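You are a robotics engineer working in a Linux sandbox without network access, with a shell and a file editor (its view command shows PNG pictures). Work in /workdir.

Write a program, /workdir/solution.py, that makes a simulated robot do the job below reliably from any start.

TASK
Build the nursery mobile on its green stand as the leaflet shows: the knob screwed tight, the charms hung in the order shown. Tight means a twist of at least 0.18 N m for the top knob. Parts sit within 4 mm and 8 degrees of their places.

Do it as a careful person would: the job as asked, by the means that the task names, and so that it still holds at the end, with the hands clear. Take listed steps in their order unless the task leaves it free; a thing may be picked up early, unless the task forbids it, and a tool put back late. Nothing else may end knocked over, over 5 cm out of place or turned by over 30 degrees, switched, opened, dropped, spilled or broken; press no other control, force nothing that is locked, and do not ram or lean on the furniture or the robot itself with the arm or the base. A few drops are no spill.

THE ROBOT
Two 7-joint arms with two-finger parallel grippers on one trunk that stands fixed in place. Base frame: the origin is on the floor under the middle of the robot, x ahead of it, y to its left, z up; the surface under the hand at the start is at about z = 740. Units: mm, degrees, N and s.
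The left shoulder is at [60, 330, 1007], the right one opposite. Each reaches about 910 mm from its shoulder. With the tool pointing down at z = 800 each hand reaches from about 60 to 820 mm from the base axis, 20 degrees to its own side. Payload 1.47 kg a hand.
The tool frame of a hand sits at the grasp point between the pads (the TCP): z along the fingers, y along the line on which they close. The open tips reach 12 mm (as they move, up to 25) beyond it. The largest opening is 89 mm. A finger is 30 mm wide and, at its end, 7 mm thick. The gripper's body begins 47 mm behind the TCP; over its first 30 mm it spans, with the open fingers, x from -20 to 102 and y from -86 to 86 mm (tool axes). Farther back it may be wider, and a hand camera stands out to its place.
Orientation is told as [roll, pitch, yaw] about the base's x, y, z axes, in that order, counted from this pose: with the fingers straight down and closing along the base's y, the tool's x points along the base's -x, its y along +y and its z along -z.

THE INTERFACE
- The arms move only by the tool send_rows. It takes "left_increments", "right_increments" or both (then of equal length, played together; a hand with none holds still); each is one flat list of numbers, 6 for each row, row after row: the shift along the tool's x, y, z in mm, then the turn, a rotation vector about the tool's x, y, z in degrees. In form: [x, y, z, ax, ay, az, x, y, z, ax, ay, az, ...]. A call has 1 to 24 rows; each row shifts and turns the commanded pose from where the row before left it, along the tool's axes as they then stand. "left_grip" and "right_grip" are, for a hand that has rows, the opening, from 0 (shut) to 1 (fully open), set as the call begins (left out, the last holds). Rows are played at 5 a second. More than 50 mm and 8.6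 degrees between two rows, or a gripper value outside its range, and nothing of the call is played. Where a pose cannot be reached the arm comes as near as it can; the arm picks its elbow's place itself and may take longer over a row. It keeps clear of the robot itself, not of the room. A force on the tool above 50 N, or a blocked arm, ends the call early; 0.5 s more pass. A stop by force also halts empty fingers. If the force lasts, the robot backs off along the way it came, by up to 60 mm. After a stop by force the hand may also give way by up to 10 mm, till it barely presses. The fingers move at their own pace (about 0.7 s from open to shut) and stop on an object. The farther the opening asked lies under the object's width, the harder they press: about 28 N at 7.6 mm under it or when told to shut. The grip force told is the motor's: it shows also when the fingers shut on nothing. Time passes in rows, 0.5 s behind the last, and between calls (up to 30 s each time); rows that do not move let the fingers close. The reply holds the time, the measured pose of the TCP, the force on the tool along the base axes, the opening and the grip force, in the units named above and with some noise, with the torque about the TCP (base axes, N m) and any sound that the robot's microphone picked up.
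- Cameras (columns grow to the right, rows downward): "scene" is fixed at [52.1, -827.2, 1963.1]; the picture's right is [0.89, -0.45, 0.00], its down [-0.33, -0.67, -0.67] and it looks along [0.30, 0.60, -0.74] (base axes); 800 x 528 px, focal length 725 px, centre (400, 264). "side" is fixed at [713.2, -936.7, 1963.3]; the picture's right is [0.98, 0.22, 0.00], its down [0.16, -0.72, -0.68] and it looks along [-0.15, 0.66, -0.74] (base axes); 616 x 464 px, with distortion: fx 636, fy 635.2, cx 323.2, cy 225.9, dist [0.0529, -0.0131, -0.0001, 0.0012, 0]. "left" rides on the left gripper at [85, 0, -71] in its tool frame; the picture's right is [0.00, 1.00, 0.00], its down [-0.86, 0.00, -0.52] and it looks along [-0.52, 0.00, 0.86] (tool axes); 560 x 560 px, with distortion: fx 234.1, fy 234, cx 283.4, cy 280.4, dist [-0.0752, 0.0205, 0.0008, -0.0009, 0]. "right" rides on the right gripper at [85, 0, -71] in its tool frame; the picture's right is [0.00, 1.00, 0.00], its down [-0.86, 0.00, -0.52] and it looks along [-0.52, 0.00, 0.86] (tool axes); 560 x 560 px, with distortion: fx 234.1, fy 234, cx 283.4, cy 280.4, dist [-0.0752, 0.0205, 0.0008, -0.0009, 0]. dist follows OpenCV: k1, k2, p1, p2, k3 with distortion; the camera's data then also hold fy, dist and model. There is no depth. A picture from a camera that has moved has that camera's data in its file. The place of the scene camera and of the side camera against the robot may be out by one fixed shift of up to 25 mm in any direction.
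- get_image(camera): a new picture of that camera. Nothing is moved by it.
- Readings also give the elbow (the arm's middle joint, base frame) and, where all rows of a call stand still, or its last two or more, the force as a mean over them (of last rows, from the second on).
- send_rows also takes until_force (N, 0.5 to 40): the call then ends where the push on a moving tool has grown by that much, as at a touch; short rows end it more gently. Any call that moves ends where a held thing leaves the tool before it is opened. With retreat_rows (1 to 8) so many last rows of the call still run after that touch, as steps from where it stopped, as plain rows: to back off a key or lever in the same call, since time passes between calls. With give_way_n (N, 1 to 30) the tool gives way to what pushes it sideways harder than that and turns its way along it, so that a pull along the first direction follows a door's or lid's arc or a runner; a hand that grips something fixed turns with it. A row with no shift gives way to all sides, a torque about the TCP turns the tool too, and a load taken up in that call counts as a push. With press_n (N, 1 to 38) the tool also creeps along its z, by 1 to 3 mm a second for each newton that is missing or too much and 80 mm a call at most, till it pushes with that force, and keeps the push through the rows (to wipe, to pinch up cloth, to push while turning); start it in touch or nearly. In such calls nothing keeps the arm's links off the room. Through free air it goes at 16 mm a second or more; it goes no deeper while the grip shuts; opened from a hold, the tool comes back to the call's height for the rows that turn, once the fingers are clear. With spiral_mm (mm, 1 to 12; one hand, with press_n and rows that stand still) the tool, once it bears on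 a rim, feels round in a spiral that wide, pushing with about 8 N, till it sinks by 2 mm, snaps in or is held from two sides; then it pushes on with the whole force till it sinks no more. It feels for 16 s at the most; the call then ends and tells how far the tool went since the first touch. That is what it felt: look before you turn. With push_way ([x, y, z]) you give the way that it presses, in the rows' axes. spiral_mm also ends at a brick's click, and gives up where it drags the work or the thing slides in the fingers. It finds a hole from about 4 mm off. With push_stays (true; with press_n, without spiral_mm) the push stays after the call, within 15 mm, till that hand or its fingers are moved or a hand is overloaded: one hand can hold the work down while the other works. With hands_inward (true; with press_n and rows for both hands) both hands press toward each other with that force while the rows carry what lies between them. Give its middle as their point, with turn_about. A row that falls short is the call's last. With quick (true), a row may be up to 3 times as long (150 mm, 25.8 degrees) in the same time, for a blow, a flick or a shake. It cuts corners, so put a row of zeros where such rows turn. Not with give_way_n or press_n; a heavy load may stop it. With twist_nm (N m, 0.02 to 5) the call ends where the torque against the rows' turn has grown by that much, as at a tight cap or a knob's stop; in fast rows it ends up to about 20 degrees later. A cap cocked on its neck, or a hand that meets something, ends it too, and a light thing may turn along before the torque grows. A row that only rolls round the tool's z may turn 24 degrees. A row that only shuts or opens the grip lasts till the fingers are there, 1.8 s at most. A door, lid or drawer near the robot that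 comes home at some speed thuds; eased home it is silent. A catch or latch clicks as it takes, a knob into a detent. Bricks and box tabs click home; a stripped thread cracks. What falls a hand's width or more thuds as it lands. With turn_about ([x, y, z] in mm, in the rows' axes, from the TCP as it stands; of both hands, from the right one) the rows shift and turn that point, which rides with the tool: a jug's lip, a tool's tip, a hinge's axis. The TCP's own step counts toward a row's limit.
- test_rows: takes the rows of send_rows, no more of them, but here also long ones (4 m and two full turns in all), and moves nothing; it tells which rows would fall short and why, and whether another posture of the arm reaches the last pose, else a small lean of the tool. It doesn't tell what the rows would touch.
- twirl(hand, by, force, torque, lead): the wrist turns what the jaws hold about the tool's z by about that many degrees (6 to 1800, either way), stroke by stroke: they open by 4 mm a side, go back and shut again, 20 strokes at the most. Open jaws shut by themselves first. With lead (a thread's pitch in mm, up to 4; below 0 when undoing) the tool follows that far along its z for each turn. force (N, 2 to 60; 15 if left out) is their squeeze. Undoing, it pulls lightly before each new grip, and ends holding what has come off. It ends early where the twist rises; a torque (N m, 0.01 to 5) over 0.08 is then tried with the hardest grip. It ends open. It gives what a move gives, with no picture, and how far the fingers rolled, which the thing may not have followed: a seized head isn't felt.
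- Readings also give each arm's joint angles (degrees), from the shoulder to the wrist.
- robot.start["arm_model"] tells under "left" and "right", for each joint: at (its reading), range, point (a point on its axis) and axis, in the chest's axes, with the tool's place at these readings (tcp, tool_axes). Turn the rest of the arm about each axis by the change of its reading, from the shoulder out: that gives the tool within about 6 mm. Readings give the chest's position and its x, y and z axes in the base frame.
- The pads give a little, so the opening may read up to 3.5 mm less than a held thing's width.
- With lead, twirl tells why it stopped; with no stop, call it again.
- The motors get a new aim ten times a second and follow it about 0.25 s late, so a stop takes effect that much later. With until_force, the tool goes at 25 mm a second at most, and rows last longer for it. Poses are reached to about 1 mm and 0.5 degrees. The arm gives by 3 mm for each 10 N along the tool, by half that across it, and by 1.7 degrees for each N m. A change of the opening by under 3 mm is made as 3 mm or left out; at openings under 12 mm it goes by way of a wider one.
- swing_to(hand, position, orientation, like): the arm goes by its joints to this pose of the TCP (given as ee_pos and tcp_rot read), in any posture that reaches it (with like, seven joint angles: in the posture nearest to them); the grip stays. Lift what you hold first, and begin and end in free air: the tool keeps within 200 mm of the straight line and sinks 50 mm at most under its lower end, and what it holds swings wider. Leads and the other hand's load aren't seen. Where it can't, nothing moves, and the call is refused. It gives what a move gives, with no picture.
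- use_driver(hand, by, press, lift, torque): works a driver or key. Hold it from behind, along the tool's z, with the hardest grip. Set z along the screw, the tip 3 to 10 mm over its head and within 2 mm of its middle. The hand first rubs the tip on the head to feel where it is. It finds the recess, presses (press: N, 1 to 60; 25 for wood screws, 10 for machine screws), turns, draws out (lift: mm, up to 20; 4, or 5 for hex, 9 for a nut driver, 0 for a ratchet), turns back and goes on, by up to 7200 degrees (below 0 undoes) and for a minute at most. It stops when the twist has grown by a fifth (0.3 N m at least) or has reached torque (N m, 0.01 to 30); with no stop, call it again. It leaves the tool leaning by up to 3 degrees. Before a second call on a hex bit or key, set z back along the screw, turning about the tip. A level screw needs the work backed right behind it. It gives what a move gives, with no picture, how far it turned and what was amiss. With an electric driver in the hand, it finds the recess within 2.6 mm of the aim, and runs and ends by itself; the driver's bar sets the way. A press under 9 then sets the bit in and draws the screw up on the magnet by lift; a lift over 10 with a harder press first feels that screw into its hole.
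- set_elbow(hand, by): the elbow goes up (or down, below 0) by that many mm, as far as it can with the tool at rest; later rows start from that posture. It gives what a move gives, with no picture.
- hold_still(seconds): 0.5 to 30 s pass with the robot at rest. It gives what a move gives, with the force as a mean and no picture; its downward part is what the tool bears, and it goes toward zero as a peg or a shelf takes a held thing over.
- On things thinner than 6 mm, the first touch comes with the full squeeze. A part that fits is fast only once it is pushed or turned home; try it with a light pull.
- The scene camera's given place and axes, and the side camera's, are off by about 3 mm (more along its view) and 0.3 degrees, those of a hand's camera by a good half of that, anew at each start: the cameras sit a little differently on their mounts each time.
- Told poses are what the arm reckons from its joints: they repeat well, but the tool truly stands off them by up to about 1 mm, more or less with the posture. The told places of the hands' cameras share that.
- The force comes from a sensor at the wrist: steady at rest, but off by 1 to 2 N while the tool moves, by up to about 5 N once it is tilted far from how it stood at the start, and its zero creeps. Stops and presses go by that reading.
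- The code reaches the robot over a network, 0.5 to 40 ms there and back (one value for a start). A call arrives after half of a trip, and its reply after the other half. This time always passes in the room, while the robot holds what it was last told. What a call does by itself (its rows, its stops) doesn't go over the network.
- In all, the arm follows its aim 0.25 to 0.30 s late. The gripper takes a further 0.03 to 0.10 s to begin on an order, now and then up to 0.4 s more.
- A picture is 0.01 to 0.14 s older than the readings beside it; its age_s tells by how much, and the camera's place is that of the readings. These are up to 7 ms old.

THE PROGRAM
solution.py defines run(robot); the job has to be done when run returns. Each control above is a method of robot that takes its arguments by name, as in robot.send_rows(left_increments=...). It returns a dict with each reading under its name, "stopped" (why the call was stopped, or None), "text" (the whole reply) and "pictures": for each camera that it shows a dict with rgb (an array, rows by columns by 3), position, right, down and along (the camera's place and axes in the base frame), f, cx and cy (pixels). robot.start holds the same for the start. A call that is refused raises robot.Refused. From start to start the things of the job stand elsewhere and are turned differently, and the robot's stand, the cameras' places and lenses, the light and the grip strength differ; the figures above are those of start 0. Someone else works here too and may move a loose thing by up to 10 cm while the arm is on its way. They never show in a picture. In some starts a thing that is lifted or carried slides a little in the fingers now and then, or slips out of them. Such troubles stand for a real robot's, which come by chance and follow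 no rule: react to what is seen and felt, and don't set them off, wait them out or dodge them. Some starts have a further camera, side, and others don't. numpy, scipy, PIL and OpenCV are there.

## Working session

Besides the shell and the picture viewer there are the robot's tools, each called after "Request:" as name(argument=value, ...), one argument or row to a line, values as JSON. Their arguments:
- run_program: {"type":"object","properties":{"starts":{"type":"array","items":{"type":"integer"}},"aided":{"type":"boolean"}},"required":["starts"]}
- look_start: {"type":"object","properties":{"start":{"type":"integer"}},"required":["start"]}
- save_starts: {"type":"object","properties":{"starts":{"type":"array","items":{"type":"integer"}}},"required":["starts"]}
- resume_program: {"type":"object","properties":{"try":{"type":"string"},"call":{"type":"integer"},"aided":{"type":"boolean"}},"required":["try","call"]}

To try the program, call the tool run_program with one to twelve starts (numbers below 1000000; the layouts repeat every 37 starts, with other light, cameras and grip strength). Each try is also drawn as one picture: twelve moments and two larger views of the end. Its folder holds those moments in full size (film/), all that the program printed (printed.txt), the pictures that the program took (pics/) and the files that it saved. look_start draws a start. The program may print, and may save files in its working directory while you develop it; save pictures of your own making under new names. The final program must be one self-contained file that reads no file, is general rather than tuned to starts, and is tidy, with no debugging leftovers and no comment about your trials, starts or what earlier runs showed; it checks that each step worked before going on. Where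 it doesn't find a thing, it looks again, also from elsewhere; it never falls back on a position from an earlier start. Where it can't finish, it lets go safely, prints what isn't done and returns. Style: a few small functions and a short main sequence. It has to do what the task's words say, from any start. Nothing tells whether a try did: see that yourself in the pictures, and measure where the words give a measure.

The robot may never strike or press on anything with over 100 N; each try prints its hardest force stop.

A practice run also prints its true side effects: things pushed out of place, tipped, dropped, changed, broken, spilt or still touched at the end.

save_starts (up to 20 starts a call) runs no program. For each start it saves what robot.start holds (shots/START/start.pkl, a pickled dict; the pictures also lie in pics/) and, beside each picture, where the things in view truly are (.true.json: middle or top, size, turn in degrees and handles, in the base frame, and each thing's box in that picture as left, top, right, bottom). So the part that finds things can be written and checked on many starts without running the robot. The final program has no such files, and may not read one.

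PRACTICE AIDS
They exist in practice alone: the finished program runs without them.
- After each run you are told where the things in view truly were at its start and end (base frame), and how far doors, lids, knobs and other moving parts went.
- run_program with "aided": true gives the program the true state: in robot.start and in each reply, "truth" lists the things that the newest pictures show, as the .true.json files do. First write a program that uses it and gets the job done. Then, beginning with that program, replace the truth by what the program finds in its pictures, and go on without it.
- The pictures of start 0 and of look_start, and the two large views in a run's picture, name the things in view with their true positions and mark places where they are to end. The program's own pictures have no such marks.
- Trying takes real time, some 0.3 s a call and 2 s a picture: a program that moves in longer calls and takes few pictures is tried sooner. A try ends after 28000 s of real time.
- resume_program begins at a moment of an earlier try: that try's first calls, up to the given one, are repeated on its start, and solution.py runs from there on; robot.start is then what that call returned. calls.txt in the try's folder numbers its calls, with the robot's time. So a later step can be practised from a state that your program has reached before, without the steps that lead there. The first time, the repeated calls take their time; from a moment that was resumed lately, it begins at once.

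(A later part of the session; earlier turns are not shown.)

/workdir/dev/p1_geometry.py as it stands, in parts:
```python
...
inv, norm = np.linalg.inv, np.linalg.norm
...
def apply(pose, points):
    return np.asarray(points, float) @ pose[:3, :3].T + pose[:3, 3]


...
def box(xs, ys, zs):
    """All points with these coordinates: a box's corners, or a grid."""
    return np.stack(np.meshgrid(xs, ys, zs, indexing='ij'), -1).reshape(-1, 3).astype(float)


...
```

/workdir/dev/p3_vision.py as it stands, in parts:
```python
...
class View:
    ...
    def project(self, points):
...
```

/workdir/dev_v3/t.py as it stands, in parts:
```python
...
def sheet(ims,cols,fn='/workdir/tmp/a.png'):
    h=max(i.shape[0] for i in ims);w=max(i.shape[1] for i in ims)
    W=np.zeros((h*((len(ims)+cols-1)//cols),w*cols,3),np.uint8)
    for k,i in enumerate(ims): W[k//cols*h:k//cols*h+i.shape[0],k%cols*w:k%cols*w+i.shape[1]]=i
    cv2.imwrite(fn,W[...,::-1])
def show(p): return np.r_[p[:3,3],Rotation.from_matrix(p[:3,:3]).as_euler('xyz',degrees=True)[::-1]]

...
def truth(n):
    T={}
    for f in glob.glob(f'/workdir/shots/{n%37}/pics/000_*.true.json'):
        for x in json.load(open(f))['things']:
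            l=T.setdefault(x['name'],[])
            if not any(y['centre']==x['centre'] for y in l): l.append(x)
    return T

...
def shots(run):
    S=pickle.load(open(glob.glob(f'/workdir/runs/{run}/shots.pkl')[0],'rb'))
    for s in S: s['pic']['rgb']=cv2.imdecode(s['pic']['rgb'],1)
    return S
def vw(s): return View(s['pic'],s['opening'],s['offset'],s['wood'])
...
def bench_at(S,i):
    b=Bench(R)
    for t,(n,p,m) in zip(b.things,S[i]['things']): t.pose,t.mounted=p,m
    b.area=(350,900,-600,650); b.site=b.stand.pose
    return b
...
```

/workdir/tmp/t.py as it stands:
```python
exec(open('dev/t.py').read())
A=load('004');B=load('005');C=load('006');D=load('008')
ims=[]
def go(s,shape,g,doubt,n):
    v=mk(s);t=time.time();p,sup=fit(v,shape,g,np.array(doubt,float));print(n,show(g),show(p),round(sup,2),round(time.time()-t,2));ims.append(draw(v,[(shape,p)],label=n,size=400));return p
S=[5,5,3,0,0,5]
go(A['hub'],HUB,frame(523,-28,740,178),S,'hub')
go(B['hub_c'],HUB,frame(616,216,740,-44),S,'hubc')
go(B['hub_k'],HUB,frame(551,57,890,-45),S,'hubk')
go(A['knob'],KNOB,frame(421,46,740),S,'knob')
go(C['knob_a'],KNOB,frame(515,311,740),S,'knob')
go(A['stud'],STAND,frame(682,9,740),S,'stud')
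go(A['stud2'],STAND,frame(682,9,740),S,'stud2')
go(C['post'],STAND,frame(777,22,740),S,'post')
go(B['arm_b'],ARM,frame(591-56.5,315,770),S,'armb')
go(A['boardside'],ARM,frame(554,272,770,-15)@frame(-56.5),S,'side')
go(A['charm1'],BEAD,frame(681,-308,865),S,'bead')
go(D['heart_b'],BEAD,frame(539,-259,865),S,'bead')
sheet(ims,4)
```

```bash
cd /workdir; cat dev/p7_steps.py; cat dev/x_fix.py; cat lg.sh
```

```text
# ---------------------------------------------------------------- handling

def check_load(hand):
    """Measures how the part sits in the fingers, in which it may have slid."""
    part, view = hand.load, hand.look(at_load=True)
    guess = view.tool @ hand.held
    axes = frame(yaw=heading_of(view.tool))[:3, :3]
    doubt = [3, 0.4, 1 if part.name in CHARMS else 3, 1, 4, 1]
    starts = (nudged(guess, np.array([0, 0, -slide, 0, pitch, 0]), axes) for pitch in (0, 7, -7) for slide in (0, 4, 8, 12, 16))
    support, pose = best_of((fit([view], part.shape, start, doubt, axes, spread=6) for start in starts), 0.85)
    if support > 0.5:
        hand.held = inv(view.tool) @ pose


def close_on(hand, part, grasp):
    """Brings the open fingers round a part, or onto what it lies on, and shuts them."""
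    goal = part.pose @ grasp.pose
    hand.feel(goal + (hand.pose - goal) * 15 / distance(hand.pose, goal), within=0.6)
    if not hand.move(goal, pace=2.5, until_force=4.5):
        if distance(hand.pose, goal) > 7:
            raise Trouble(f'the {hand.side} hand met something at the {part.name}')
        goal = raised(goal, hand.pose[2, 3] - goal[2, 3] + 1)
    hand.settle(goal, 0.5)
    hand.grip(0)
    if hand.opening < 1 or grasp.exact and abs(hand.opening - grasp.width) > 5:
        raise Trouble(f'the fingers did not close on the {part.name}')
    hand.load, hand.grasp, hand.held = part, grasp._replace(width=hand.opening), inv(hand.pose) @ part.pose
    hand.held[1, 3] = inv(grasp.pose)[1, 3]
    part.lay, part.pose = np.eye(4) if grasp.proper else part.pose, None


def way_out(part, way):
    """The first poses of a part that is picked up; the stand and a charm on the mobile stay where they are."""
    if part.hangs_at(RACKED):
        return [raised(part.pose, 8), raised(part.pose, 8) @ frame(-34)]
    return [] if part.shape is STAND or part.hangs_at(HUNG) else [frame(*way) @ part.pose]


def pick(bench, part, hand, grasp):
    """Looks at a loose part, from far and from near, and picks it up; one that catches is left there."""
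    bench.park(bench.other(hand))
    hand.grip(grasp.opening)
    if not part.handled and not bench.spots(hand, part.pose @ grasp.pose, part, FLAT):
        raise Trouble(f'the {part.name} is not where it was')
    bench.park(bench.other(hand))
    way, part.handled = access(bench, hand, part, grasp)[1], True
    door, near = frame(*way) @ part.pose @ grasp.pose, frame(*way / norm(way) * (65 if part is bench.stand else 34))
    hand.travel(hand.above(door))
    if way[:2].any():
        hand.feel(door)
    try:
        hand.feel(near @ part.pose @ grasp.pose)
        bench.sight([hand.look()], part)
        hand.settle(near @ part.pose @ grasp.pose, 1.0)
        poses = way_out(part, way)
        close_on(hand, part, grasp)
        for pose in poses:
            hand.feel(pose @ inv(hand.held), force=5, within=2)
    except Trouble:
        hand.load = None
        hand.grip(grasp.opening)
        if hand.pose[2, 3] < door[2, 3]:
            hand.move(door, pace=10, until_force=6)
        raise


def hand_over(bench, giver, grasp):
    """Holds the load up between the hands, where the other one takes it with this grasp."""
    part, taker = giver.load, bench.other(giver)
    taker.grip(grasp.opening)
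    pose = meeting([(giver, giver.grasp), (taker, grasp)])[1]
    before = grasp.pose @ frame(z=-130)
    pose = raised(pose, -min(0, giver.headroom(pose @ inv(giver.held)), taker.headroom(pose @ before)))
    giver.travel(pose @ inv(giver.held))
    taker.travel(pose @ before)
    taker.feel(pose @ grasp.pose @ frame(z=-60))
    giver.settle(pose @ inv(giver.held), 1.0)
    views = [hand.look(at_load=True) for hand in (giver, taker)]
    for view, other in zip(views, (taker, giver)):
        view.near.append((gripper(round(other.opening)), other.pose))
    doubt = np.array([3, 3, 3, 4, 4, 4])
    doubt[3 + part.handles[0].axis] = 15
    part.pose = giver.pose @ giver.held
    try:
        bench.sight(views, part, doubt, part.pose[:3, :3])
        taker.settle(part.pose @ grasp.pose @ frame(z=-50), 1.0)
        close_on(taker, part, grasp)
    except Trouble:
        taker.load, giver.grasp = None, giver.grasp._replace(exact=False)
        taker.grip(grasp.opening)
        taker.move(taker.pose @ frame(z=-100))
        raise
    finally:
        part.pose = None
    giver.load = None
    giver.grip(giver.grasp.opening)
    giver.move(giver.pose @ frame(z=-100), pace=15)
    bench.park(giver)


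def lower(hand, goal, beyond=2.5, force=3.5):
    """Lowers the load to a pose until it bears; returns how far above that pose it stands."""
    hand.move(raised(goal, -beyond) @ inv(hand.held), pace=2, until_force=force)
    return (hand.pose @ hand.held)[2, 3] - goal[2, 3]


def release(hand, mounted=True):
    part, hand.load = hand.load, None
    part.pose, part.mounted = hand.pose @ hand.held, mounted
    part.last_seen = part.middle()
    hand.grip(hand.grasp.opening - 4)
    hand.move(raised(hand.pose, 40), pace=10)


def lay_down(bench, hand):
    """Lays the load on a free spot of the table; returns it."""
    part, place = hand.load, free_spot(bench, hand)
    hand.travel(hand.above(place @ inv(hand.held)))
    hand.feel(raised(place, 50) @ inv(hand.held))
    lower(hand, place, beyond=6)
    release(hand, mounted=False)
    return part


def take(bench, part, goals):
    """Gets a part into a hand, with nothing in the other one; returns the hand."""
    for hand in bench.hands:
        if hand.load not in (None, part):
            bench.locate(lay_down(bench, hand))
    if not bench.holder(part):
        pick(bench, part, *plan_pick(bench, part, goals))
    return bench.holder(part)


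def fetch(bench, part, goals):
    """Gets a part into a hand that can mount it at one of the goals; returns the hand and that goal."""
    for _ in range(4):
        hand = take(bench, part, goals)
        cost, goal = nearest_goal(hand, part, hand.grasp, goals)
        if cost < 3:
            return hand, goal
        cost, grasp = passing(bench, hand, part, hand.grasp, goals)
        if cost < 3 and hand.grasp.exact:
            hand_over(bench, hand, grasp)
        else:
            bench.locate(lay_down(bench, hand))
    raise Trouble(f'no hand can bring the {part.name} to its place')


def seat(hand, goal, over):
    """Sets the load, from over mm higher, into its seat; it is pushed only once it has found the hole."""
    aside = goal @ frame(0, 30 * (hand.load.shape is ARM), over + 14)    # no other arm lies behind it there
    hand.travel(hand.above(aside @ inv(hand.held)))
    check_load(hand)
    for place in (goal @ frame(*shift) for shift in [(0, 0), *circle(1.5, count=6)]):
        hand.feel(aside @ inv(hand.held))
        check_load(hand)
        hand.feel(raised(place, over + 10) @ inv(hand.held))
        hand.settle(raised(place, over + 3) @ inv(hand.held), 0.3)
        if (height := lower(hand, place)) < max(over - 1.2, 4):
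            break
        hand.move(raised(hand.pose, 10), pace=5)
    else:
        raise Trouble(f'the {hand.load.name} does not find its seat')
    if height > 4 and lower(hand, place, force=8) > max(over / 4, 4):
        hand.send(np.zeros((5, 6)), press_n=7, spiral_mm=3, push_way=(-hand.pose[2, :3]).tolist())
        if (hand.pose @ hand.held)[2, 3] - goal[2, 3] > max(over / 3, 4):
            raise Trouble(f'the {hand.load.name} does not go into its seat')


def confirm(bench, hand, part, doubt=LOOSE):
    """Checks that a part has stayed where it was put."""
    if not bench.spots(hand, hand.pose, part, doubt):
        part.mounted &= part is bench.knob    # a knob whose thread has caught must not be pulled at
        raise Trouble(f'the {part.name} has not stayed in its place')


# ---------------------------------------------------------------- the steps

ATTEMPTS = 7    # how often the table is looked over anew, with no further part mounted, before the job is given up


def set_stand(bench):
    """Step 1: the stand, moved only if the mobile cannot be built where it is."""
    stand, bench.site = bench.stand, choose_site(bench)
    for part in in_the_way(bench, bench.site):
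        bench.locate(lay_down(bench, take(bench, part, [part.pose])))
    if distance(bench.site, stand.pose) > 1:
        start = stand.pose
        hand, goal = fetch(bench, stand, [frame(*bench.site[:3, 3], yaw_of(start))])
        passed = [goal + share * (start - goal) for share in np.linspace(0, 1, 12)]
        lift = 12 if min(gap(STAND, pose, bench.around()) for pose in passed) > 10 else 55
        hand.move(raised(hand.pose, lift + 5), pace=8)
        hand.move(raised(goal, lift) @ inv(hand.held), pace=20)
        check_load(hand)
        hand.move(raised(goal, -8) @ inv(hand.held), pace=3, until_force=9)
        release(hand, mounted=False)
        stand.pose = frame(*stand.pose[:2, 3], TABLE)
        confirm(bench, hand, stand)
    stand.pose = frame(*stand.pose[:3, 3], yaw_of(bench.site))


def fit_hub(bench):
    """Step 2: the hub onto the post."""
    hub, stand = bench.hub, bench.stand
    hand, goal = fetch(bench, hub, [stand.pose @ HUB_SEAT @ frame(yaw=yaw) for yaw in SQUARE])
    views = [hand.look_at(goal @ inv(hand.held), goal[:3, 3])]
    bench.sight(views, stand)
    stand.pose = fit(views, POST, stand.pose, [1.5, 1.5, 0, 0, 0, 0])[1]
    seat(hand, frame(*(stand.pose @ HUB_SEAT)[:3, 3], yaw_of(goal)), 39)
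    release(hand)
    hub.pose = stand.pose @ HUB_SEAT
    confirm(bench, hand, hub)


def arm_in(bench, socket):
    return next((arm for arm in bench.arms if arm.mounted and distance(arm.pose @ HOOK, socket @ HOOK) < 60), None)


def fit_arm(bench):
    """Step 3: the loose arm nearest to the post into the free socket farthest from the board."""
    hub = bench.hub
    arm = min((a for a in bench.arms if not a.mounted),
              key=lambda a: 0 if a.pose is None else distance(a.pose @ frame(41.5), hub.pose))
    free = [k for k, socket in enumerate(sockets(hub.pose)) if arm_in(bench, socket) is None]
    k = max(free, key=lambda k: distance(sockets(hub.pose)[k], bench.board.pose))
    hand, goal = fetch(bench, arm, [sockets(hub.pose)[k]])
    bench.sight([hand.look_at(goal @ inv(hand.held), hub.middle())], hub, LOOSE)
    seat(hand, sockets(hub.pose)[k], 18)
    release(hand)
    confirm(bench, hand, arm)


def start_knob(bench):
    """Step 4: the knob onto the stud, turned until its thread holds."""
    knob, stand = bench.knob, bench.stand
    hand, goal = fetch(bench, knob, [stand.pose @ KNOB_START @ frame(yaw=yaw) for yaw in ROUND])
    bench.sight([hand.look_at(goal @ inv(hand.held), bench.hub.middle())], bench.hub, LOOSE)
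    seat(hand, frame(*bench.hub.pose[:2, 3], goal[2, 3], yaw_of(goal) + 70 - hand.twist(goal @ inv(hand.held))), 3)
    start = hand.pose @ hand.held
    hand.move(*(start @ frame(z=-0.5 - turn / 240, yaw=-turn) @ inv(hand.held) for turn in range(7, 141, 7)))
    if hand.move(raised(hand.pose, 12), pace=0.7, until_force=3.5):
        raise Trouble('the thread of the knob has not caught')
    release(hand)
    confirm(bench, hand, knob)


def tighten_knob(bench):
    """Step 4, continued: the knob screwed down until the wrist feels the torque."""
    knob = bench.knob

    def upright(hand):
        return pads_at(frame(*knob.pose[:3, 3], hand.azimuth(knob.pose)) @ frame(z=knob.grip.floor), knob.grip.width, 0)

    hand = min(bench.hands, key=lambda h: h.effort(h.above(upright(h))))
    bench.park(bench.other(hand))
    hand.grip(knob.grip.width + 22)
    hand.travel(hand.above(upright(hand)))
    bench.sight([hand.look()], knob, LOOSE)
    hand.feel(upright(hand), within=0.4)
    for _ in range(6):
        hand.call(hand.robot.twirl, hand=hand.side, by=720, torque=0.26, lead=1.5)
        if hand.stopped:
            break
    tight = 'torque asked' in (hand.stopped or '')
    hand.grip(knob.grip.width + 22)
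    hand.move(raised(hand.pose, 40), pace=10)
    knob.pose = bench.stand.pose @ KNOB_SEAT
    confirm(bench, hand, knob)
    if not tight:
        raise Trouble('the knob is not tight')
    bench.tight = True


def arm_for(bench, charm):
    return arm_in(bench, socket_for(bench.hub.pose, charm))


def measure_arms(bench, views, charms):
    """Measures the hub, clamped level by the knob, and from it the arms of these charms."""
    bench.hub.pose = at_height(level(bench.hub.pose), 890)
    bench.sight(views, bench.hub)
    for charm in charms:
        arm = arm_for(bench, charm)
        arm.pose = socket_for(bench.hub.pose, charm)
        bench.sight(views, arm, np.array([0.3, 0.3, 0, 0, 0, 3]))


def hangs_true(bench, charm, angle):
    """Whether a charm, as last seen, is at its place and turned from it by less than the angle."""
    place = hook(arm_for(bench, charm).pose, charm)
    return distance(charm.pose, place) < 3 and norm(turn_between(charm.pose, place)) < angle


def thread_in(bench, hand, charm):
    """Brings a charm down past the end of its arm and slides its stem into the fork."""
    arm = arm_for(bench, charm)
    measure_arms(bench, [hand.look_at(hook(arm.pose, charm, 35) @ inv(hand.held), apply(arm.pose, (50, 0, 8)))], [charm])
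    hand.travel(hand.above(beside(arm.pose, charm) @ inv(hand.held)))
    hand.feel(raised(beside(arm.pose, charm), 17) @ inv(hand.held))
    check_load(hand)
    hand.feel(raised(hook(arm.pose, charm, 28), 17) @ inv(hand.held), within=0.5)
    try:
        hand.feel(raised(hook(arm.pose, charm), 17) @ inv(hand.held), force=3.5, within=0.6)
    except Trouble:
        hand.move(*(raised(place, 17) @ inv(hand.held) for place in (hook(arm.pose, charm, 30), beside(arm.pose, charm))), pace=5)
        raise


def hang_charm(bench, charm):
    """Step 5: a charm into the fork of its arm; one that already hangs there is only set straight."""
    arm = arm_for(bench, charm)
    goal = hook(arm.pose, charm)
    if charm.pose is not None and charm.hangs_at(HUNG) and distance(charm.pose, goal) < 22:
        if charm.name in ('heart', 'star') and norm(turn_between(charm.pose, goal)) > 90:    # their faces are alike
            charm.pose = charm.pose @ charm.flip
        hand, _ = fetch(bench, charm, [goal])
        hand.feel(raised(hand.pose, 6))
        hand.feel(raised(goal, 6) @ inv(hand.held), force=3.5, within=0.6)
    else:
        hand, _ = fetch(bench, charm, [beside(arm.pose, charm)])
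        thread_in(bench, hand, charm)
    lower(hand, hook(arm.pose, charm), beyond=4)
    release(hand)
    charm.pose = hook(arm.pose, charm)
    confirm(bench, hand, charm, HANGING)


def hang_charms(bench):
    """Step 5 for the charms that are left: first one in hand, last those that were out of reach."""
    for charm in sorted(bench.charms, key=lambda c: (not bench.holder(c), c.shut_in)):
        for _ in range(3):
            if not charm.mounted:
                hang_charm(bench, charm)
                charm.mounted = hangs_true(bench, charm, 4.5)
        charm.mounted = True


def inspect(bench):
    """Looks at the mobile from all sides and tells if it is right; a charm out of its place counts as not hung."""
    views = bench.look_around(bench.hub.middle())
    measure_arms(bench, views, bench.charms)
    for charm in bench.charms:
        charm.pose, charm.mounted = at_height(charm.pose, HUNG), False
        bench.sight(views, charm, HANGING)
        charm.mounted = hangs_true(bench, charm, 6)
    return all(charm.mounted for charm in bench.charms)


def build(bench):
    """The leaflet's steps that are still to do, in their order."""
    if not bench.hub.mounted:
        set_stand(bench)
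        fit_hub(bench)
    while not all(arm.mounted for arm in bench.arms):
        fit_arm(bench)
    if not bench.knob.mounted:
        start_knob(bench)
    if not bench.tight:
        tighten_knob(bench)
    for _ in range(2):
        hang_charms(bench)
        if inspect(bench):
            return
    raise Trouble('a charm is out of its place')


def back_off(bench):
    """Takes both hands gently out of the work; a load that is caught there is let go."""
    for hand in bench.hands:
        for _ in range(3):
            with suppress(Trouble):
                if hand.headroom(hand.pose) < -3:
                    if not hand.load:
                        hand.grip(hand.opening + 12)
                    if not hand.move(hand.above(hand.pose), pace=10, until_force=6 + 10 * (hand.load is bench.stand)):
                        hand.load = None
                        continue
                bench.park(hand)
                break


def finish(bench):
    """Lays down what is still held, parks the hands and tells what is not done."""
    for hand in bench.hands:
        with suppress(Trouble):
            if hand.load:
                lay_down(bench, hand)
    back_off(bench)
    for part in bench.parts:
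        if not part.mounted:
            print(f'not done: the {part.name} is not in its place')
    if not bench.tight:
        print('not done: the knob is not tight')


def run(robot):
    bench, failures = Bench(robot), Counter()
    while ATTEMPTS not in failures.values():
        try:
            bench.wake()
            bench.take_stock()
            build(bench)
            break
        except Trouble as trouble:
            print(trouble)
            failures[sum(part.mounted for part in bench.parts)] += 1
            back_off(bench)
    finish(bench)


_fetch = fetch; _done = set(); _rng = np.random.default_rng()
_P = dict(arm=0.0, knob=0.0, hub=0.0, heart=0.6, moon=0.6, cloud=0.6, star=0.6, stand=0)
def fetch(bench, part, goals):
    hand, goal = _fetch(bench, part, goals)
    if part not in _done:
        _done.add(part)
        if _rng.random() < _P[part.name]:
            p0 = hand.above(hand.pose); p1 = hand.above(goal @ inv(hand.held)); share = _rng.uniform(0, 1)
            if _rng.random() < 0.5 and part is not bench.knob:
                hand.move(hand.pose + max(0, 1.3 * share - 0.3) * (p0 - hand.pose))
            else:
                p = p1.copy() if share > .5 else p0.copy(); p[:2, 3] = p0[:2, 3] + 0.9 * share * (p1 - p0)[:2, 3]
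                p[0, 3] = max(p[0, 3], bench.area[0] + 110)
                if part is bench.knob: p = raised(p, 15) @ frame(pitch=_rng.uniform(20, 45))
                hand.travel(p)
            part.last_seen = hand.pose[:3, 3]; hand.load = None; hand.grip(60); hand.grip(0)
            raise Trouble(f'FIXTURE {part.name} at {part.last_seen.round()}')
    return hand, goal
#!/bin/bash
for d in $(ls -d /workdir/runs/$1_start$3* | sort -V); do echo "== $(basename $d)"; grep -hE "TROUBLE|EXC|SHORT|Error|spiral|LOCATE|HANDOVER.*done|LAYDOWN|PINCH|cpu .* s,|line [0-9]" $d/log.txt | sed -E "s/\{'press_n[^}]*\}/spiral/; s/J \[[^]]*\]//; s/stopped in row.*the (left|right) tool went//; s/'build', //; s/last match.*//; s/ +/ /g; s/^ ?[0-9.]+ c/c/; s/, elbow.*//" | uniq -f1 -w 20 | cut -c1-150 | head -${2:-8}; done
```

```bash
cd /workdir; cat dev/t.py; cat tmp/m17.py; cat dev/dbg.py | head -120; ./lg.sh 025 14
```

```text
import pickle,sys,time,glob,json
for f in sorted(glob.glob('/workdir/dev/p[1-6]_*.py')): exec(open(f).read())
np.set_printoptions(suppress=True,precision=2,linewidth=200)
def load(run):
    return {s['name']: s for s in pickle.load(open(glob.glob(f'/workdir/runs/{run}*/shots.pkl')[0], 'rb'))}
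def mk(s,off=(0,0,0),wood=None):
    r=s['read'];p=s['pic']['position']
    h=min(('left','right'),key=lambda h:np.linalg.norm(np.array(r[h+'_ee_pos'])-p))
    return View(s['pic'],r[h+'_gripper_width'],np.array(off,float),wood)
def draw(v,items,k=3,pad=14,label='',size=None):
    pts=[]
    for shape,pose in items:
        p,_=shape.outline(apply(inv(pose),v.eye[:3,3])); w=apply(pose,p); s=v.shows(w); pts.append(v.project(w[s]))
    a=np.vstack(pts)
    if len(a)==0: a=np.array([[100,100.],[400,400]])
    lo=np.maximum(a.min(0).astype(int)-pad,0);hi=np.minimum(a.max(0).astype(int)+pad,560)
    if size: k=min(size/(hi-lo))
    im=cv2.resize((v.rgb[lo[1]:hi[1],lo[0]:hi[0]]*255).astype(np.uint8),None,fx=k,fy=k,interpolation=cv2.INTER_CUBIC)
    for q in a: cv2.circle(im,tuple((((q-lo+.5)*k-.5)*16).round().astype(int)),14,(255,0,0),-1,cv2.LINE_AA,4)
    cv2.putText(im,label,(2,11),0,0.4,(255,255,0),1)
    return im
def sheet(ims,cols,fn='/workdir/tmp/a.png'):
    h=max(i.shape[0] for i in ims);w=max(i.shape[1] for i in ims)
    W=np.zeros((h*((len(ims)+cols-1)//cols),w*cols,3),np.uint8)
    for k,i in enumerate(ims): W[k//cols*h:k//cols*h+i.shape[0],k%cols*w:k%cols*w+i.shape[1]]=i
    cv2.imwrite(fn,W[...,::-1])
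def show(p): return np.r_[p[:3,3],Rotation.from_matrix(p[:3,:3]).as_euler('xyz',degrees=True)[::-1]]

def surveys():
    out={}
    for f in sorted(glob.glob('/workdir/runs/009_*')+glob.glob('/workdir/runs/01[01]_*'),key=lambda f:int(f.split('start')[1])):
        out[int(f.split('start')[1])]={s['name']:s for s in pickle.load(open(f+'/shots.pkl','rb'))}
    return out
def truth(n):
    T={}
    for f in glob.glob(f'/workdir/shots/{n%37}/pics/000_*.true.json'):
        for x in json.load(open(f))['things']:
            l=T.setdefault(x['name'],[])
            if not any(y['centre']==x['centre'] for y in l): l.append(x)
    return T

SH={'stand':STAND,'hub':HUB,'knob':KNOB,'arm':ARM,'leaflet':LEAFLET,'rack':RACK,'board':BOARD,'wall':WALL,**CHARMS}
def shots(run):
    S=pickle.load(open(glob.glob(f'/workdir/runs/{run}/shots.pkl')[0],'rb'))
    for s in S: s['pic']['rgb']=cv2.imdecode(s['pic']['rgb'],1)
    return S
def vw(s): return View(s['pic'],s['opening'],s['offset'],s['wood'])
class R: start=pickle.load(open('/workdir/shots/0/start.pkl','rb'))
def bench_at(S,i):
    b=Bench(R)
    for t,(n,p,m) in zip(b.things,S[i]['things']): t.pose,t.mounted=p,m
    b.area=(350,900,-600,650); b.site=b.stand.pose
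    return b
def case(run,i,name):
    S=shots(run); k=next(j for j in range(i+1,len(S)) if all(p is not None for n,p,m in S[j]['things'] if n==name))
    b=bench_at(S,k)
    for t,(n,p,m) in zip(b.things,S[i]['things']):
        if p is not None: t.pose=p
    return S,b,[t for t in b.parts if t.name==name][0]
exec(open('/workdir/dev/t.py').read())
S=shots('025_start77'); b=bench_at(S,48); part=[a for a in b.arms if not a.mounted][0]
print(show(part.pose), 'in board', show(inv(b.board.pose)@part.pose))
ims=[draw(vw(S[i]),[(ARM,part.pose),(BOARD,b.board.pose)],pad=15,size=420,label=str(i)) for i in range(44,48)]
sheet(ims,2)


# ================= development logging (not part of the final program)
import pickle as _pk, traceback as _tb, time as _tm, sys as _sys
np.set_printoptions(suppress=True, precision=1, linewidth=200)
_L = open('log.txt', 'w'); _shots = []; _S = dict(t=0, n=0, truth={}, bench=None, calls=0)
def _log(*a): print('%6.1f c%d' % (_S['t'], _S['calls']), *a, file=_L, flush=True)
def _show(p): return np.r_[p[:3, 3], Rotation.from_matrix(p[:3, :3]).as_euler('xyz', degrees=True)[::-1]]
class _Robot:
    def __init__(s, r): s.r = r; s.start = r.start; s.Refused = r.Refused; s.truth(r.start)
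    def truth(s, rep):
        t = rep.get('truth')
        if isinstance(t, dict): t = t.get('things', t)
        if t: _S['truth'] = t
    def __getattr__(s, name):
        def call(**k):
            rep = getattr(s.r, name)(**k); _S['calls'] += 1
            _S['t'] = rep.get('time_s', _S['t']); s.truth(rep)
            if name == 'get_image':
                b = _S['bench']; h = b.left if k['camera'] == 'left' else b.right
                _shots.append(dict(pic=rep['pictures'][k['camera']], opening=h.opening, offset=h.offset, wood=h.wood, truth=rep.get('truth'), side=h.side,
                                   things=[(t.name, None if t.pose is None else t.pose.copy(), t.mounted) for t in b.things], load=h.load and h.load.name, held=None if h.held is None else h.held.copy()))
                return rep
            side = k.get('hand') or ('left' if 'left_increments' in k else 'right')
            opts = {a: v for a, v in k.items() if not a.endswith('increments')}
            if rep.get('stopped') or name != 'send_rows' or 'press_n' in k or VERBOSE:
                _log('   ', name, side, opts if name != 'swing_to' else '', np.array(rep[side + '_ee_pos']), 'F', rep[side + '_contact_force'], 'w', rep[side + '_gripper_width'], 'J', np.round(rep[side + '_joint angles']).astype(int), (rep.get('stopped') or '')[:90],
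                     *[l for l in rep['text'].split('\n') if 'first touch' in l])
            _S['elbow'] = max(_S.get('elbow', 0), rep['left_elbow'][1])
            if 'short' in rep['text']: _log('    SHORT', side, np.array(rep[side + '_ee_pos']), np.round(rep[side + '_joint angles']).astype(int), [l[:160] for l in rep['text'].split('\n') if 'short' in l])
            if 'sound' in rep['text'] or 'heard' in rep['text']: _log('    SOUND', [l[:160] for l in rep['text'].split('\n') if 'sound' in l or 'heard' in l])
            return rep
        return call
VERBOSE = False
def _wrap(owner, name, after):
    f = owner[name] if isinstance(owner, dict) else getattr(owner, name)
    def g(*a, **k):
        before = after(a, k, None, None)
        r = f(*a, **k); after(a, k, r, before or True); return r
    if isinstance(owner, dict): owner[name] = g
    else: setattr(owner, name, g)
def _a_fit(a, k, r, b):
    if b is not None: _S['fit'] = r
def _a_best(a, k, r, b):
    if b is not None: _S['best'] = r
def _a_match(a, k, r, b):
    if b is not None: _S['match'] = r
def _a_refit(a, k, r, b):
    if b is None: return [a[2].pose.copy()]
    _log('  refit #%d' % (len(_shots) - 1), a[2].name, 'score %.2f' % _S['best'][0], _show(_S['best'][1]), 'd', _show(inv(b[0]) @ _S['best'][1]))
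def _a_load(a, k, r, b):
    if b is None: return [a[0].held.copy()]
    _log('  load #%d' % (len(_shots) - 1), a[0].load.name, 'w', a[0].opening, 'sup %.2f' % _S['best'][0], 'd', _show(inv(b[0]) @ a[0].held))
def _a_plan(a, k, r, b):
    if b is None: return [_tm.process_time()]
    _log(' plan', a[1].name, _show(a[1].pose), r[0].side, 'proper' if r[1].proper else 'PINCH', 'lean %.0f twist %.0f cpu %.1f' % (lean_of(a[1].pose @ r[1].pose), r[0].twist(a[1].pose @ r[1].pose), _tm.process_time() - b[0]))
def _a_locate(a, k, r, b):
    if b is not None: _log(' LOCATE #%d' % (len(_shots) - 1), a[1].name, _show(a[1].pose))
def _a_search(a, k, r, b):
    if b is not None: _log('  search', a[2].name, len(a[1]), 'views', *['%.2f %s' % (s, np.round(p[:3, 3])) for s, p in r[:2]])
def _a_over(a, k, r, b):
    _log(' HANDOVER', a[1].side, 'begins' if b is None else 'done')
def _a_spot(a, k, r, b):
    if b is not None: _log(' LAYDOWN', a[1].load.name, _show(r))
def _a_close(a, k, r, b):
    if b is not None: _log('  grip', a[0].side, 'w', a[0].opening, 'of', a[2].width, 'at', _show(a[0].pose), 'exact' if a[2].exact else 'ROUGH')
def _a_site(a, k, r, b):
    if b is not None: _log(' site', _show(r)[:4], 'cost %.1f' % site_cost(a[0], r), 'front', a[0].area[0])
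def _a_lower(a, k, r, b):
    if b is not None: _log('  lower %.1f' % r)
def _a_stock(a, k, r, b):
    if b is not None: _log(' stock', *['%s %s' % (t.name, np.round(_show(t.pose)[:4]).astype(int)) for t in a[0].things if t.pose is not None])
def _a_init(a, k, r, b): _S['bench'] = a[0]
def _a_cal(a, k, r, b):
    if b is not None: _log('  calibrate', a[0].side, a[0].offset, '%.2f' % _S['fit'][0])
def _a_trouble(a, k, r, b):
    if b is not None: _log('TROUBLE #%d' % (len(_shots) - 1), a[1:], [f.name for f in _tb.extract_stack()[:-2] if f.name[0] != '_' and f.name not in ('g', 'run', '<module>')][-4:], 'last match %.2f' % _S.get('match', [0])[0])
_g = globals()
for _o, _n, _f in ((_g, 'fit', _a_fit), (_g, 'match', _a_match), (_g, 'best_of', _a_best), (Bench, 'sees', _a_refit), (_g, 'check_load', _a_load), (_g, 'plan_pick', _a_plan), (Bench, 'locate', _a_locate), (Bench, 'search', _a_search), (_g, 'hand_over', _a_over), (_g, 'free_spot', _a_spot), (_g, 'close_on', _a_close), (_g, 'choose_site', _a_site), (_g, 'lower', _a_lower),
                   (Bench, '__init__', _a_init), (Bench, 'take_stock', _a_stock), (Hand, 'calibrate', _a_cal), (Trouble, '__init__', _a_trouble)): _wrap(_o, _n, _f)
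_run = run
def run(robot):
    t0 = _tm.process_time()
    try:
        _run(_Robot(robot)); _log('END')
    except Exception:
        _log('EXC', _tb.format_exc()[-700:]); print(_tb.format_exc()[-150:])
    finally:
        _log('cpu %.0f s, %d pictures, elbow y %.0f' % (_tm.process_time() - t0, len(_shots), _S['elbow']))
        for s in _shots: s['pic'] = dict(s['pic'], rgb=cv2.imencode('.jpg', s['pic']['rgb'], [cv2.IMWRITE_JPEG_QUALITY, 98, cv2.IMWRITE_JPEG_SAMPLING_FACTOR, cv2.IMWRITE_JPEG_SAMPLING_FACTOR_444])[1])
        _pk.dump(_shots, open('shots.pkl', 'wb'))
== 025_start69
c38 LAYDOWN knob [ 480. -275. 740. -45. 0. 0.]
c40 TROUBLE #9 ('the knob has slipped out of the fingers',) ['lay_down', 'travel', 'move', 'send'] 
c63 LOCATE #19 knob [ 463.8 -246.9 765.1 -146. 53.4 154. ]
c63 plan knob [ 463.8 -246.9 765.1 -146. 53.4 154. ] right PINCH lean 0 twist 53 cpu 1.5
c76 LAYDOWN knob [ 551.3 -265.3 765.1 79.5 53.4 154. ]
c93 LOCATE #24 knob [ 543.9 -269.5 764.9 92.1 54.2 154.4]
c288 plan knob [ 543.9 -269.5 764.9 92.1 54.2 154.4] right PINCH lean 0 twist -64 cpu 0.4
c311 TROUBLE #61 ('the knob is not where it should be',) ['fetch', 'fetch', 'hand_over', 'sight'] 
c329 LAYDOWN knob [ 524.3 -316.2 764.9 92.6 54.2 154.4]
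c343 LOCATE #71 knob [ 510.9 -310.5 764.9 -67.8 -56.3 -160.1]
c343 plan knob [ 510.9 -310.5 764.9 -67.8 -56.3 -160.1] right PINCH lean 0 twist -47 cpu 0.3
c380 HANDOVER right done
c426 TROUBLE #82 ('FIXTURE heart at [ 619. -251. 1091.]',) ['hang_charms', 'hang_charm', 'fetch'] 
c450 LOCATE #92 heart [ 688.3 -192.4 760.3 -163.5 -87.4 16.5]
== 025_start74
c227 TROUBLE #42 ('the thread of the knob has not caught',) ['start_knob'] 
c294 TROUBLE #56 ('FIXTURE heart at [ 629. -205. 941.]',) ['hang_charms', 'hang_charm', 'fetch'] 
c319 LOCATE #66 heart [703. -93.1 753.8 148.1 -0.4 113.7]
c319 plan heart [703. -93.1 753.8 148.1 -0.4 113.7] right PINCH lean 20 twist -62 cpu 3.3
c331 LAYDOWN heart [ 441. -201.5 753.8 -121.3 -0.4 113.7]
c349 LOCATE #71 heart [ 449.9 -174.3 748. -78.3 -85.7 59.6]
c349 plan heart [ 449.9 -174.3 748. -78.3 -85.7 59.6] left PINCH lean 40 twist 51 cpu 4.5
c387 HANDOVER left done
c493 TROUBLE #89 ('FIXTURE star at [ 532. -212. 1089.]',) ['hang_charms', 'hang_charm', 'fetch'] 
c517 LOCATE #99 star [ 566.5 -399.4 748.6 54.4 73.1 100. ]
c517 plan star [ 566.5 -399.4 748.6 54.4 73.1 100. ] right PINCH lean 40 twist -61 cpu 3.8
c557 HANDOVER right done
c600 cpu 106 s, 112 pictures
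== 025_start75
c218 TROUBLE #43 ('the knob is not where it should be',) ['fetch', 'take', 'pick', 'sight'] 
c246 LOCATE #53 knob [454.8 145.9 740. -0.8 0. 0. ]
c350 TROUBLE #67 ('FIXTURE moon at [ 526. -92. 1092.]',) ['hang_charms', 'hang_charm', 'fetch'] 
c374 LOCATE #77 moon [472.1 47.6 747.9 -42.1 -87.9 -34.3]
c374 plan moon [472.1 47.6 747.9 -42.1 -87.9 -34.3] left PINCH lean 40 twist -63 cpu 7.4
c390 TROUBLE #78 ('the fingers did not close on the moon',) ['fetch', 'take', 'pick', 'close_on'] 
c419 LOCATE #88 moon [472.4 47.7 747.9 -57.7 -87.7 -18.7]
c419 plan moon [472.4 47.7 747.9 -57.7 -87.7 -18.7] left PINCH lean 40 twist -63 cpu 6.7
c455 HANDOVER left done
c508 TROUBLE #98 ('FIXTURE cloud at [ 427. -196. 905.]',) ['hang_charms', 'hang_charm', 'fetch'] 
c535 LOCATE #108 cloud [ 535.1 -273.1 760.2 25.9 84.7 65.4]
c535 plan cloud [ 535.1 -273.1 760.2 25.9 84.7 65.4] left PINCH lean 55 twist 75 cpu 6.9
c556 LAYDOWN cloud [455.8 295. 749.3 -18.6 84.7 65.4]
c558 TROUBLE #109 ('the left hand met something on its way',) ['fetch', 'fetch', 'lay_down', 'travel'] 
== 025_start76
c288 TROUBLE #51 ('FIXTURE heart at [ 466. -41. 1089.]',) ['hang_charms', 'hang_charm', 'fetch'] 
c313 LOCATE #61 heart [ 459.6 85. 771.9 4.4 -1. -105.8]
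c322 LOCATE #65 moon [ 579. -369.2 865.4 28.1 0. 0. ]
c322 plan heart [ 459.6 85. 771.9 4.4 -1. -105.8] left PINCH lean 33 twist 104 cpu 7.5
c341 LAYDOWN heart [ 748.9 38.6 751.9 139.8 -1. -105.8]
c355 LOCATE #68 heart [759.5 33.2 749.5 69.9 -86.6 7.3]
c355 plan heart [759.5 33.2 749.5 69.9 -86.6 7.3] right PINCH lean 55 twist 83 cpu 1.9
c391 HANDOVER right done
c519 TROUBLE #87 ('FIXTURE star at [ 517. -326. 905.]',) ['hang_charms', 'hang_charm', 'fetch'] 
c548 LOCATE #97 star [ 520.6 -323.5 843.8 25.5 0. 0. ]
c560 TROUBLE #98 ('the fingers did not close on the star',) ['fetch', 'take', 'pick', 'close_on'] 
c587 LOCATE #108 star [ 520.8 -323.5 842.6 25.4 0. 0. ]
c600 TROUBLE #109 ('the fingers did not close on the star',) ['fetch', 'take', 'pick', 'close_on'] 
c628 LOCATE #119 star [ 520.4 -323. 843.5 -154.4 0. 0. ]
== 025_start77
c193 TROUBLE #37 ('the arm has slipped out of the fingers',) ['look_at', 'travel', 'move', 'send'] 
c216 LOCATE #47 arm [ 573.8 396.9 756.1 -94.6 -1.3 -180. ]
c216 TROUBLE #47 ('no hand can get at the arm',) ['fetch', 'fetch', 'take', 'plan_pick'] 
c243 LOCATE #57 arm [ 572.9 397. 756.5 -94.3 -0.5 -180. ]
c243 TROUBLE #57 ('no hand can get at the arm',) ['fetch', 'fetch', 'take', 'plan_pick'] 
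c267 LOCATE #67 arm [573.2 397. 757.7 -94.5 -1.2 180. ]
c267 TROUBLE #67 ('no hand can get at the arm',) ['fetch', 'fetch', 'take', 'plan_pick'] 
c290 LOCATE #77 arm [ 573.5 397.2 756.4 -94.6 -0.6 -180. ]
c290 TROUBLE #77 ('no hand can get at the arm',) ['fetch', 'fetch', 'take', 'plan_pick'] 
c313 LOCATE #87 arm [ 573.7 397. 757.2 -94.4 -1.1 -180. ]
c313 TROUBLE #87 ('no hand can get at the arm',) ['fetch', 'fetch', 'take', 'plan_pick'] 
c339 LOCATE #97 arm [573.8 396.8 755.9 -94.7 -1.4 180. ]
c339 TROUBLE #97 ('no hand can get at the arm',) ['fetch', 'fetch', 'take', 'plan_pick'] 
c341 cpu 148 s, 98 pictures
== 025_start78
c300 TROUBLE #51 ('FIXTURE heart at [ 476. -260. 906.]',) ['hang_charms', 'hang_charm', 'fetch'] 
c325 LOCATE #61 heart [ 470.5 -382.2 763.4 175.5 0.1 -104.1]
c325 plan heart [ 470.5 -382.2 763.4 175.5 0.1 -104.1] right PINCH lean 20 twist -8 cpu 7.3
c335 LAYDOWN heart [ 510.8 187.9 751.5 -140.3 0.1 -104.1]
c353 LOCATE #66 heart [ 510.1 187.3 751.4 -139.8 -1.5 -103.8]
c353 plan heart [ 510.1 187.3 751.4 -139.8 -1.5 -103.8] left PINCH lean 15 twist 138 cpu 4.2
c387 HANDOVER left done
c424 TROUBLE #78 ('FIXTURE moon at [ 461. -392. 961.]',) ['hang_charms', 'hang_charm', 'fetch'] 
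c449 LOCATE #88 moon [ 439.6 -241.2 748.8 -5. 66.2 -99.8]
c449 plan moon [ 439.6 -241.2 748.8 -5. 66.2 -99.8] right PINCH lean 20 twist -114 cpu 14.7
c482 HANDOVER right done
c515 TROUBLE #96 ('FIXTURE cloud at [ 474. -193. 1043.]',) ['hang_charms', 'hang_charm', 'fetch'] 
c539 LOCATE #106 cloud [ 484.6 -193.7 836.9 173.4 0. 0. ]
c539 plan cloud [ 484.6 -193.7 836.9 173.4 0. 0. ] left PINCH lean 40 twist 33 cpu 6.3
```

```bash
cd /workdir; cat > tmp/m18.py <<'E'
exec(open('/workdir/dev/t.py').read())
S=shots('025_start77'); b=bench_at(S,48)
T=truth(77); print({k:(v[0]['centre'],v[0].get('size'),v[0].get('turn_deg',v[0].get('turn'))) for k,v in T.items() if 'tray' in k or 'board' in k or 'arm' in k}); print(list(T))
print(show(b.board.pose))
ims=[]
for i in range(44,48):
    v=vw(S[i])
    for z in (8,30):
        g=box(np.arange(-110,110,.5),np.arange(-125,125,.5),[z]); w=apply(b.board.pose,g)
        uv=v.project(w).astype(np.float32).reshape(440,500,2)
        im=(cv2.remap(v.rgb,uv,None,cv2.INTER_CUBIC).clip(0,1)*255).astype(np.uint8)
        for x in range(-100,101,20): cv2.line(im,(0,2*(x+110)),(8,2*(x+110)),(255,0,0)); cv2.putText(im,str(x),(10,2*(x+110)+4),0,.35,(255,0,0))
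        for y in range(-100,101,20): cv2.line(im,(2*(y+125),0),(2*(y+125),8),(255,0,0)); cv2.putText(im,str(y),(2*(y+125)-10,20),0,.3,(255,0,0))
        cv2.putText(im,f'{i} z{z} eye {apply(inv(b.board.pose),v.eye[:3,3]).round()}',(60,430),0,.45,(255,255,0))
        ims.append(im)
sheet(ims,4)
E
python3 tmp/m18.py
```

```text
{'mobile arm': ([591.0, 418.0, 766.0], [127.0, 24.0, 29.0], None), 'star charm': ([648.0, -365.0, 828.0], [55.0, 16.0, 109.0], None), 'cloud charm': ([714.0, -250.0, 832.0], [60.0, 16.0, 102.0], None), 'moon charm': ([616.0, -422.0, 827.0], [39.0, 16.0, 112.0], None), 'heart charm': ([681.0, -308.0, 827.0], [52.0, 16.0, 111.0], None), 'parts board': ([574.0, 345.0, 755.0], [200.0, 150.0, 30.0], None), 'charm stand': ([656.0, -331.0, 804.0], [90.0, 270.0, 128.0], None)}
['mobile stand', 'mobile hub', 'mobile arm', 'star charm', 'cloud charm', 'moon charm', 'heart charm', 'top knob', 'parts board', 'charm stand', 'nursery mobile leaflet']
[573.73 345.42 740.   -14.73   0.     0.  ]
```

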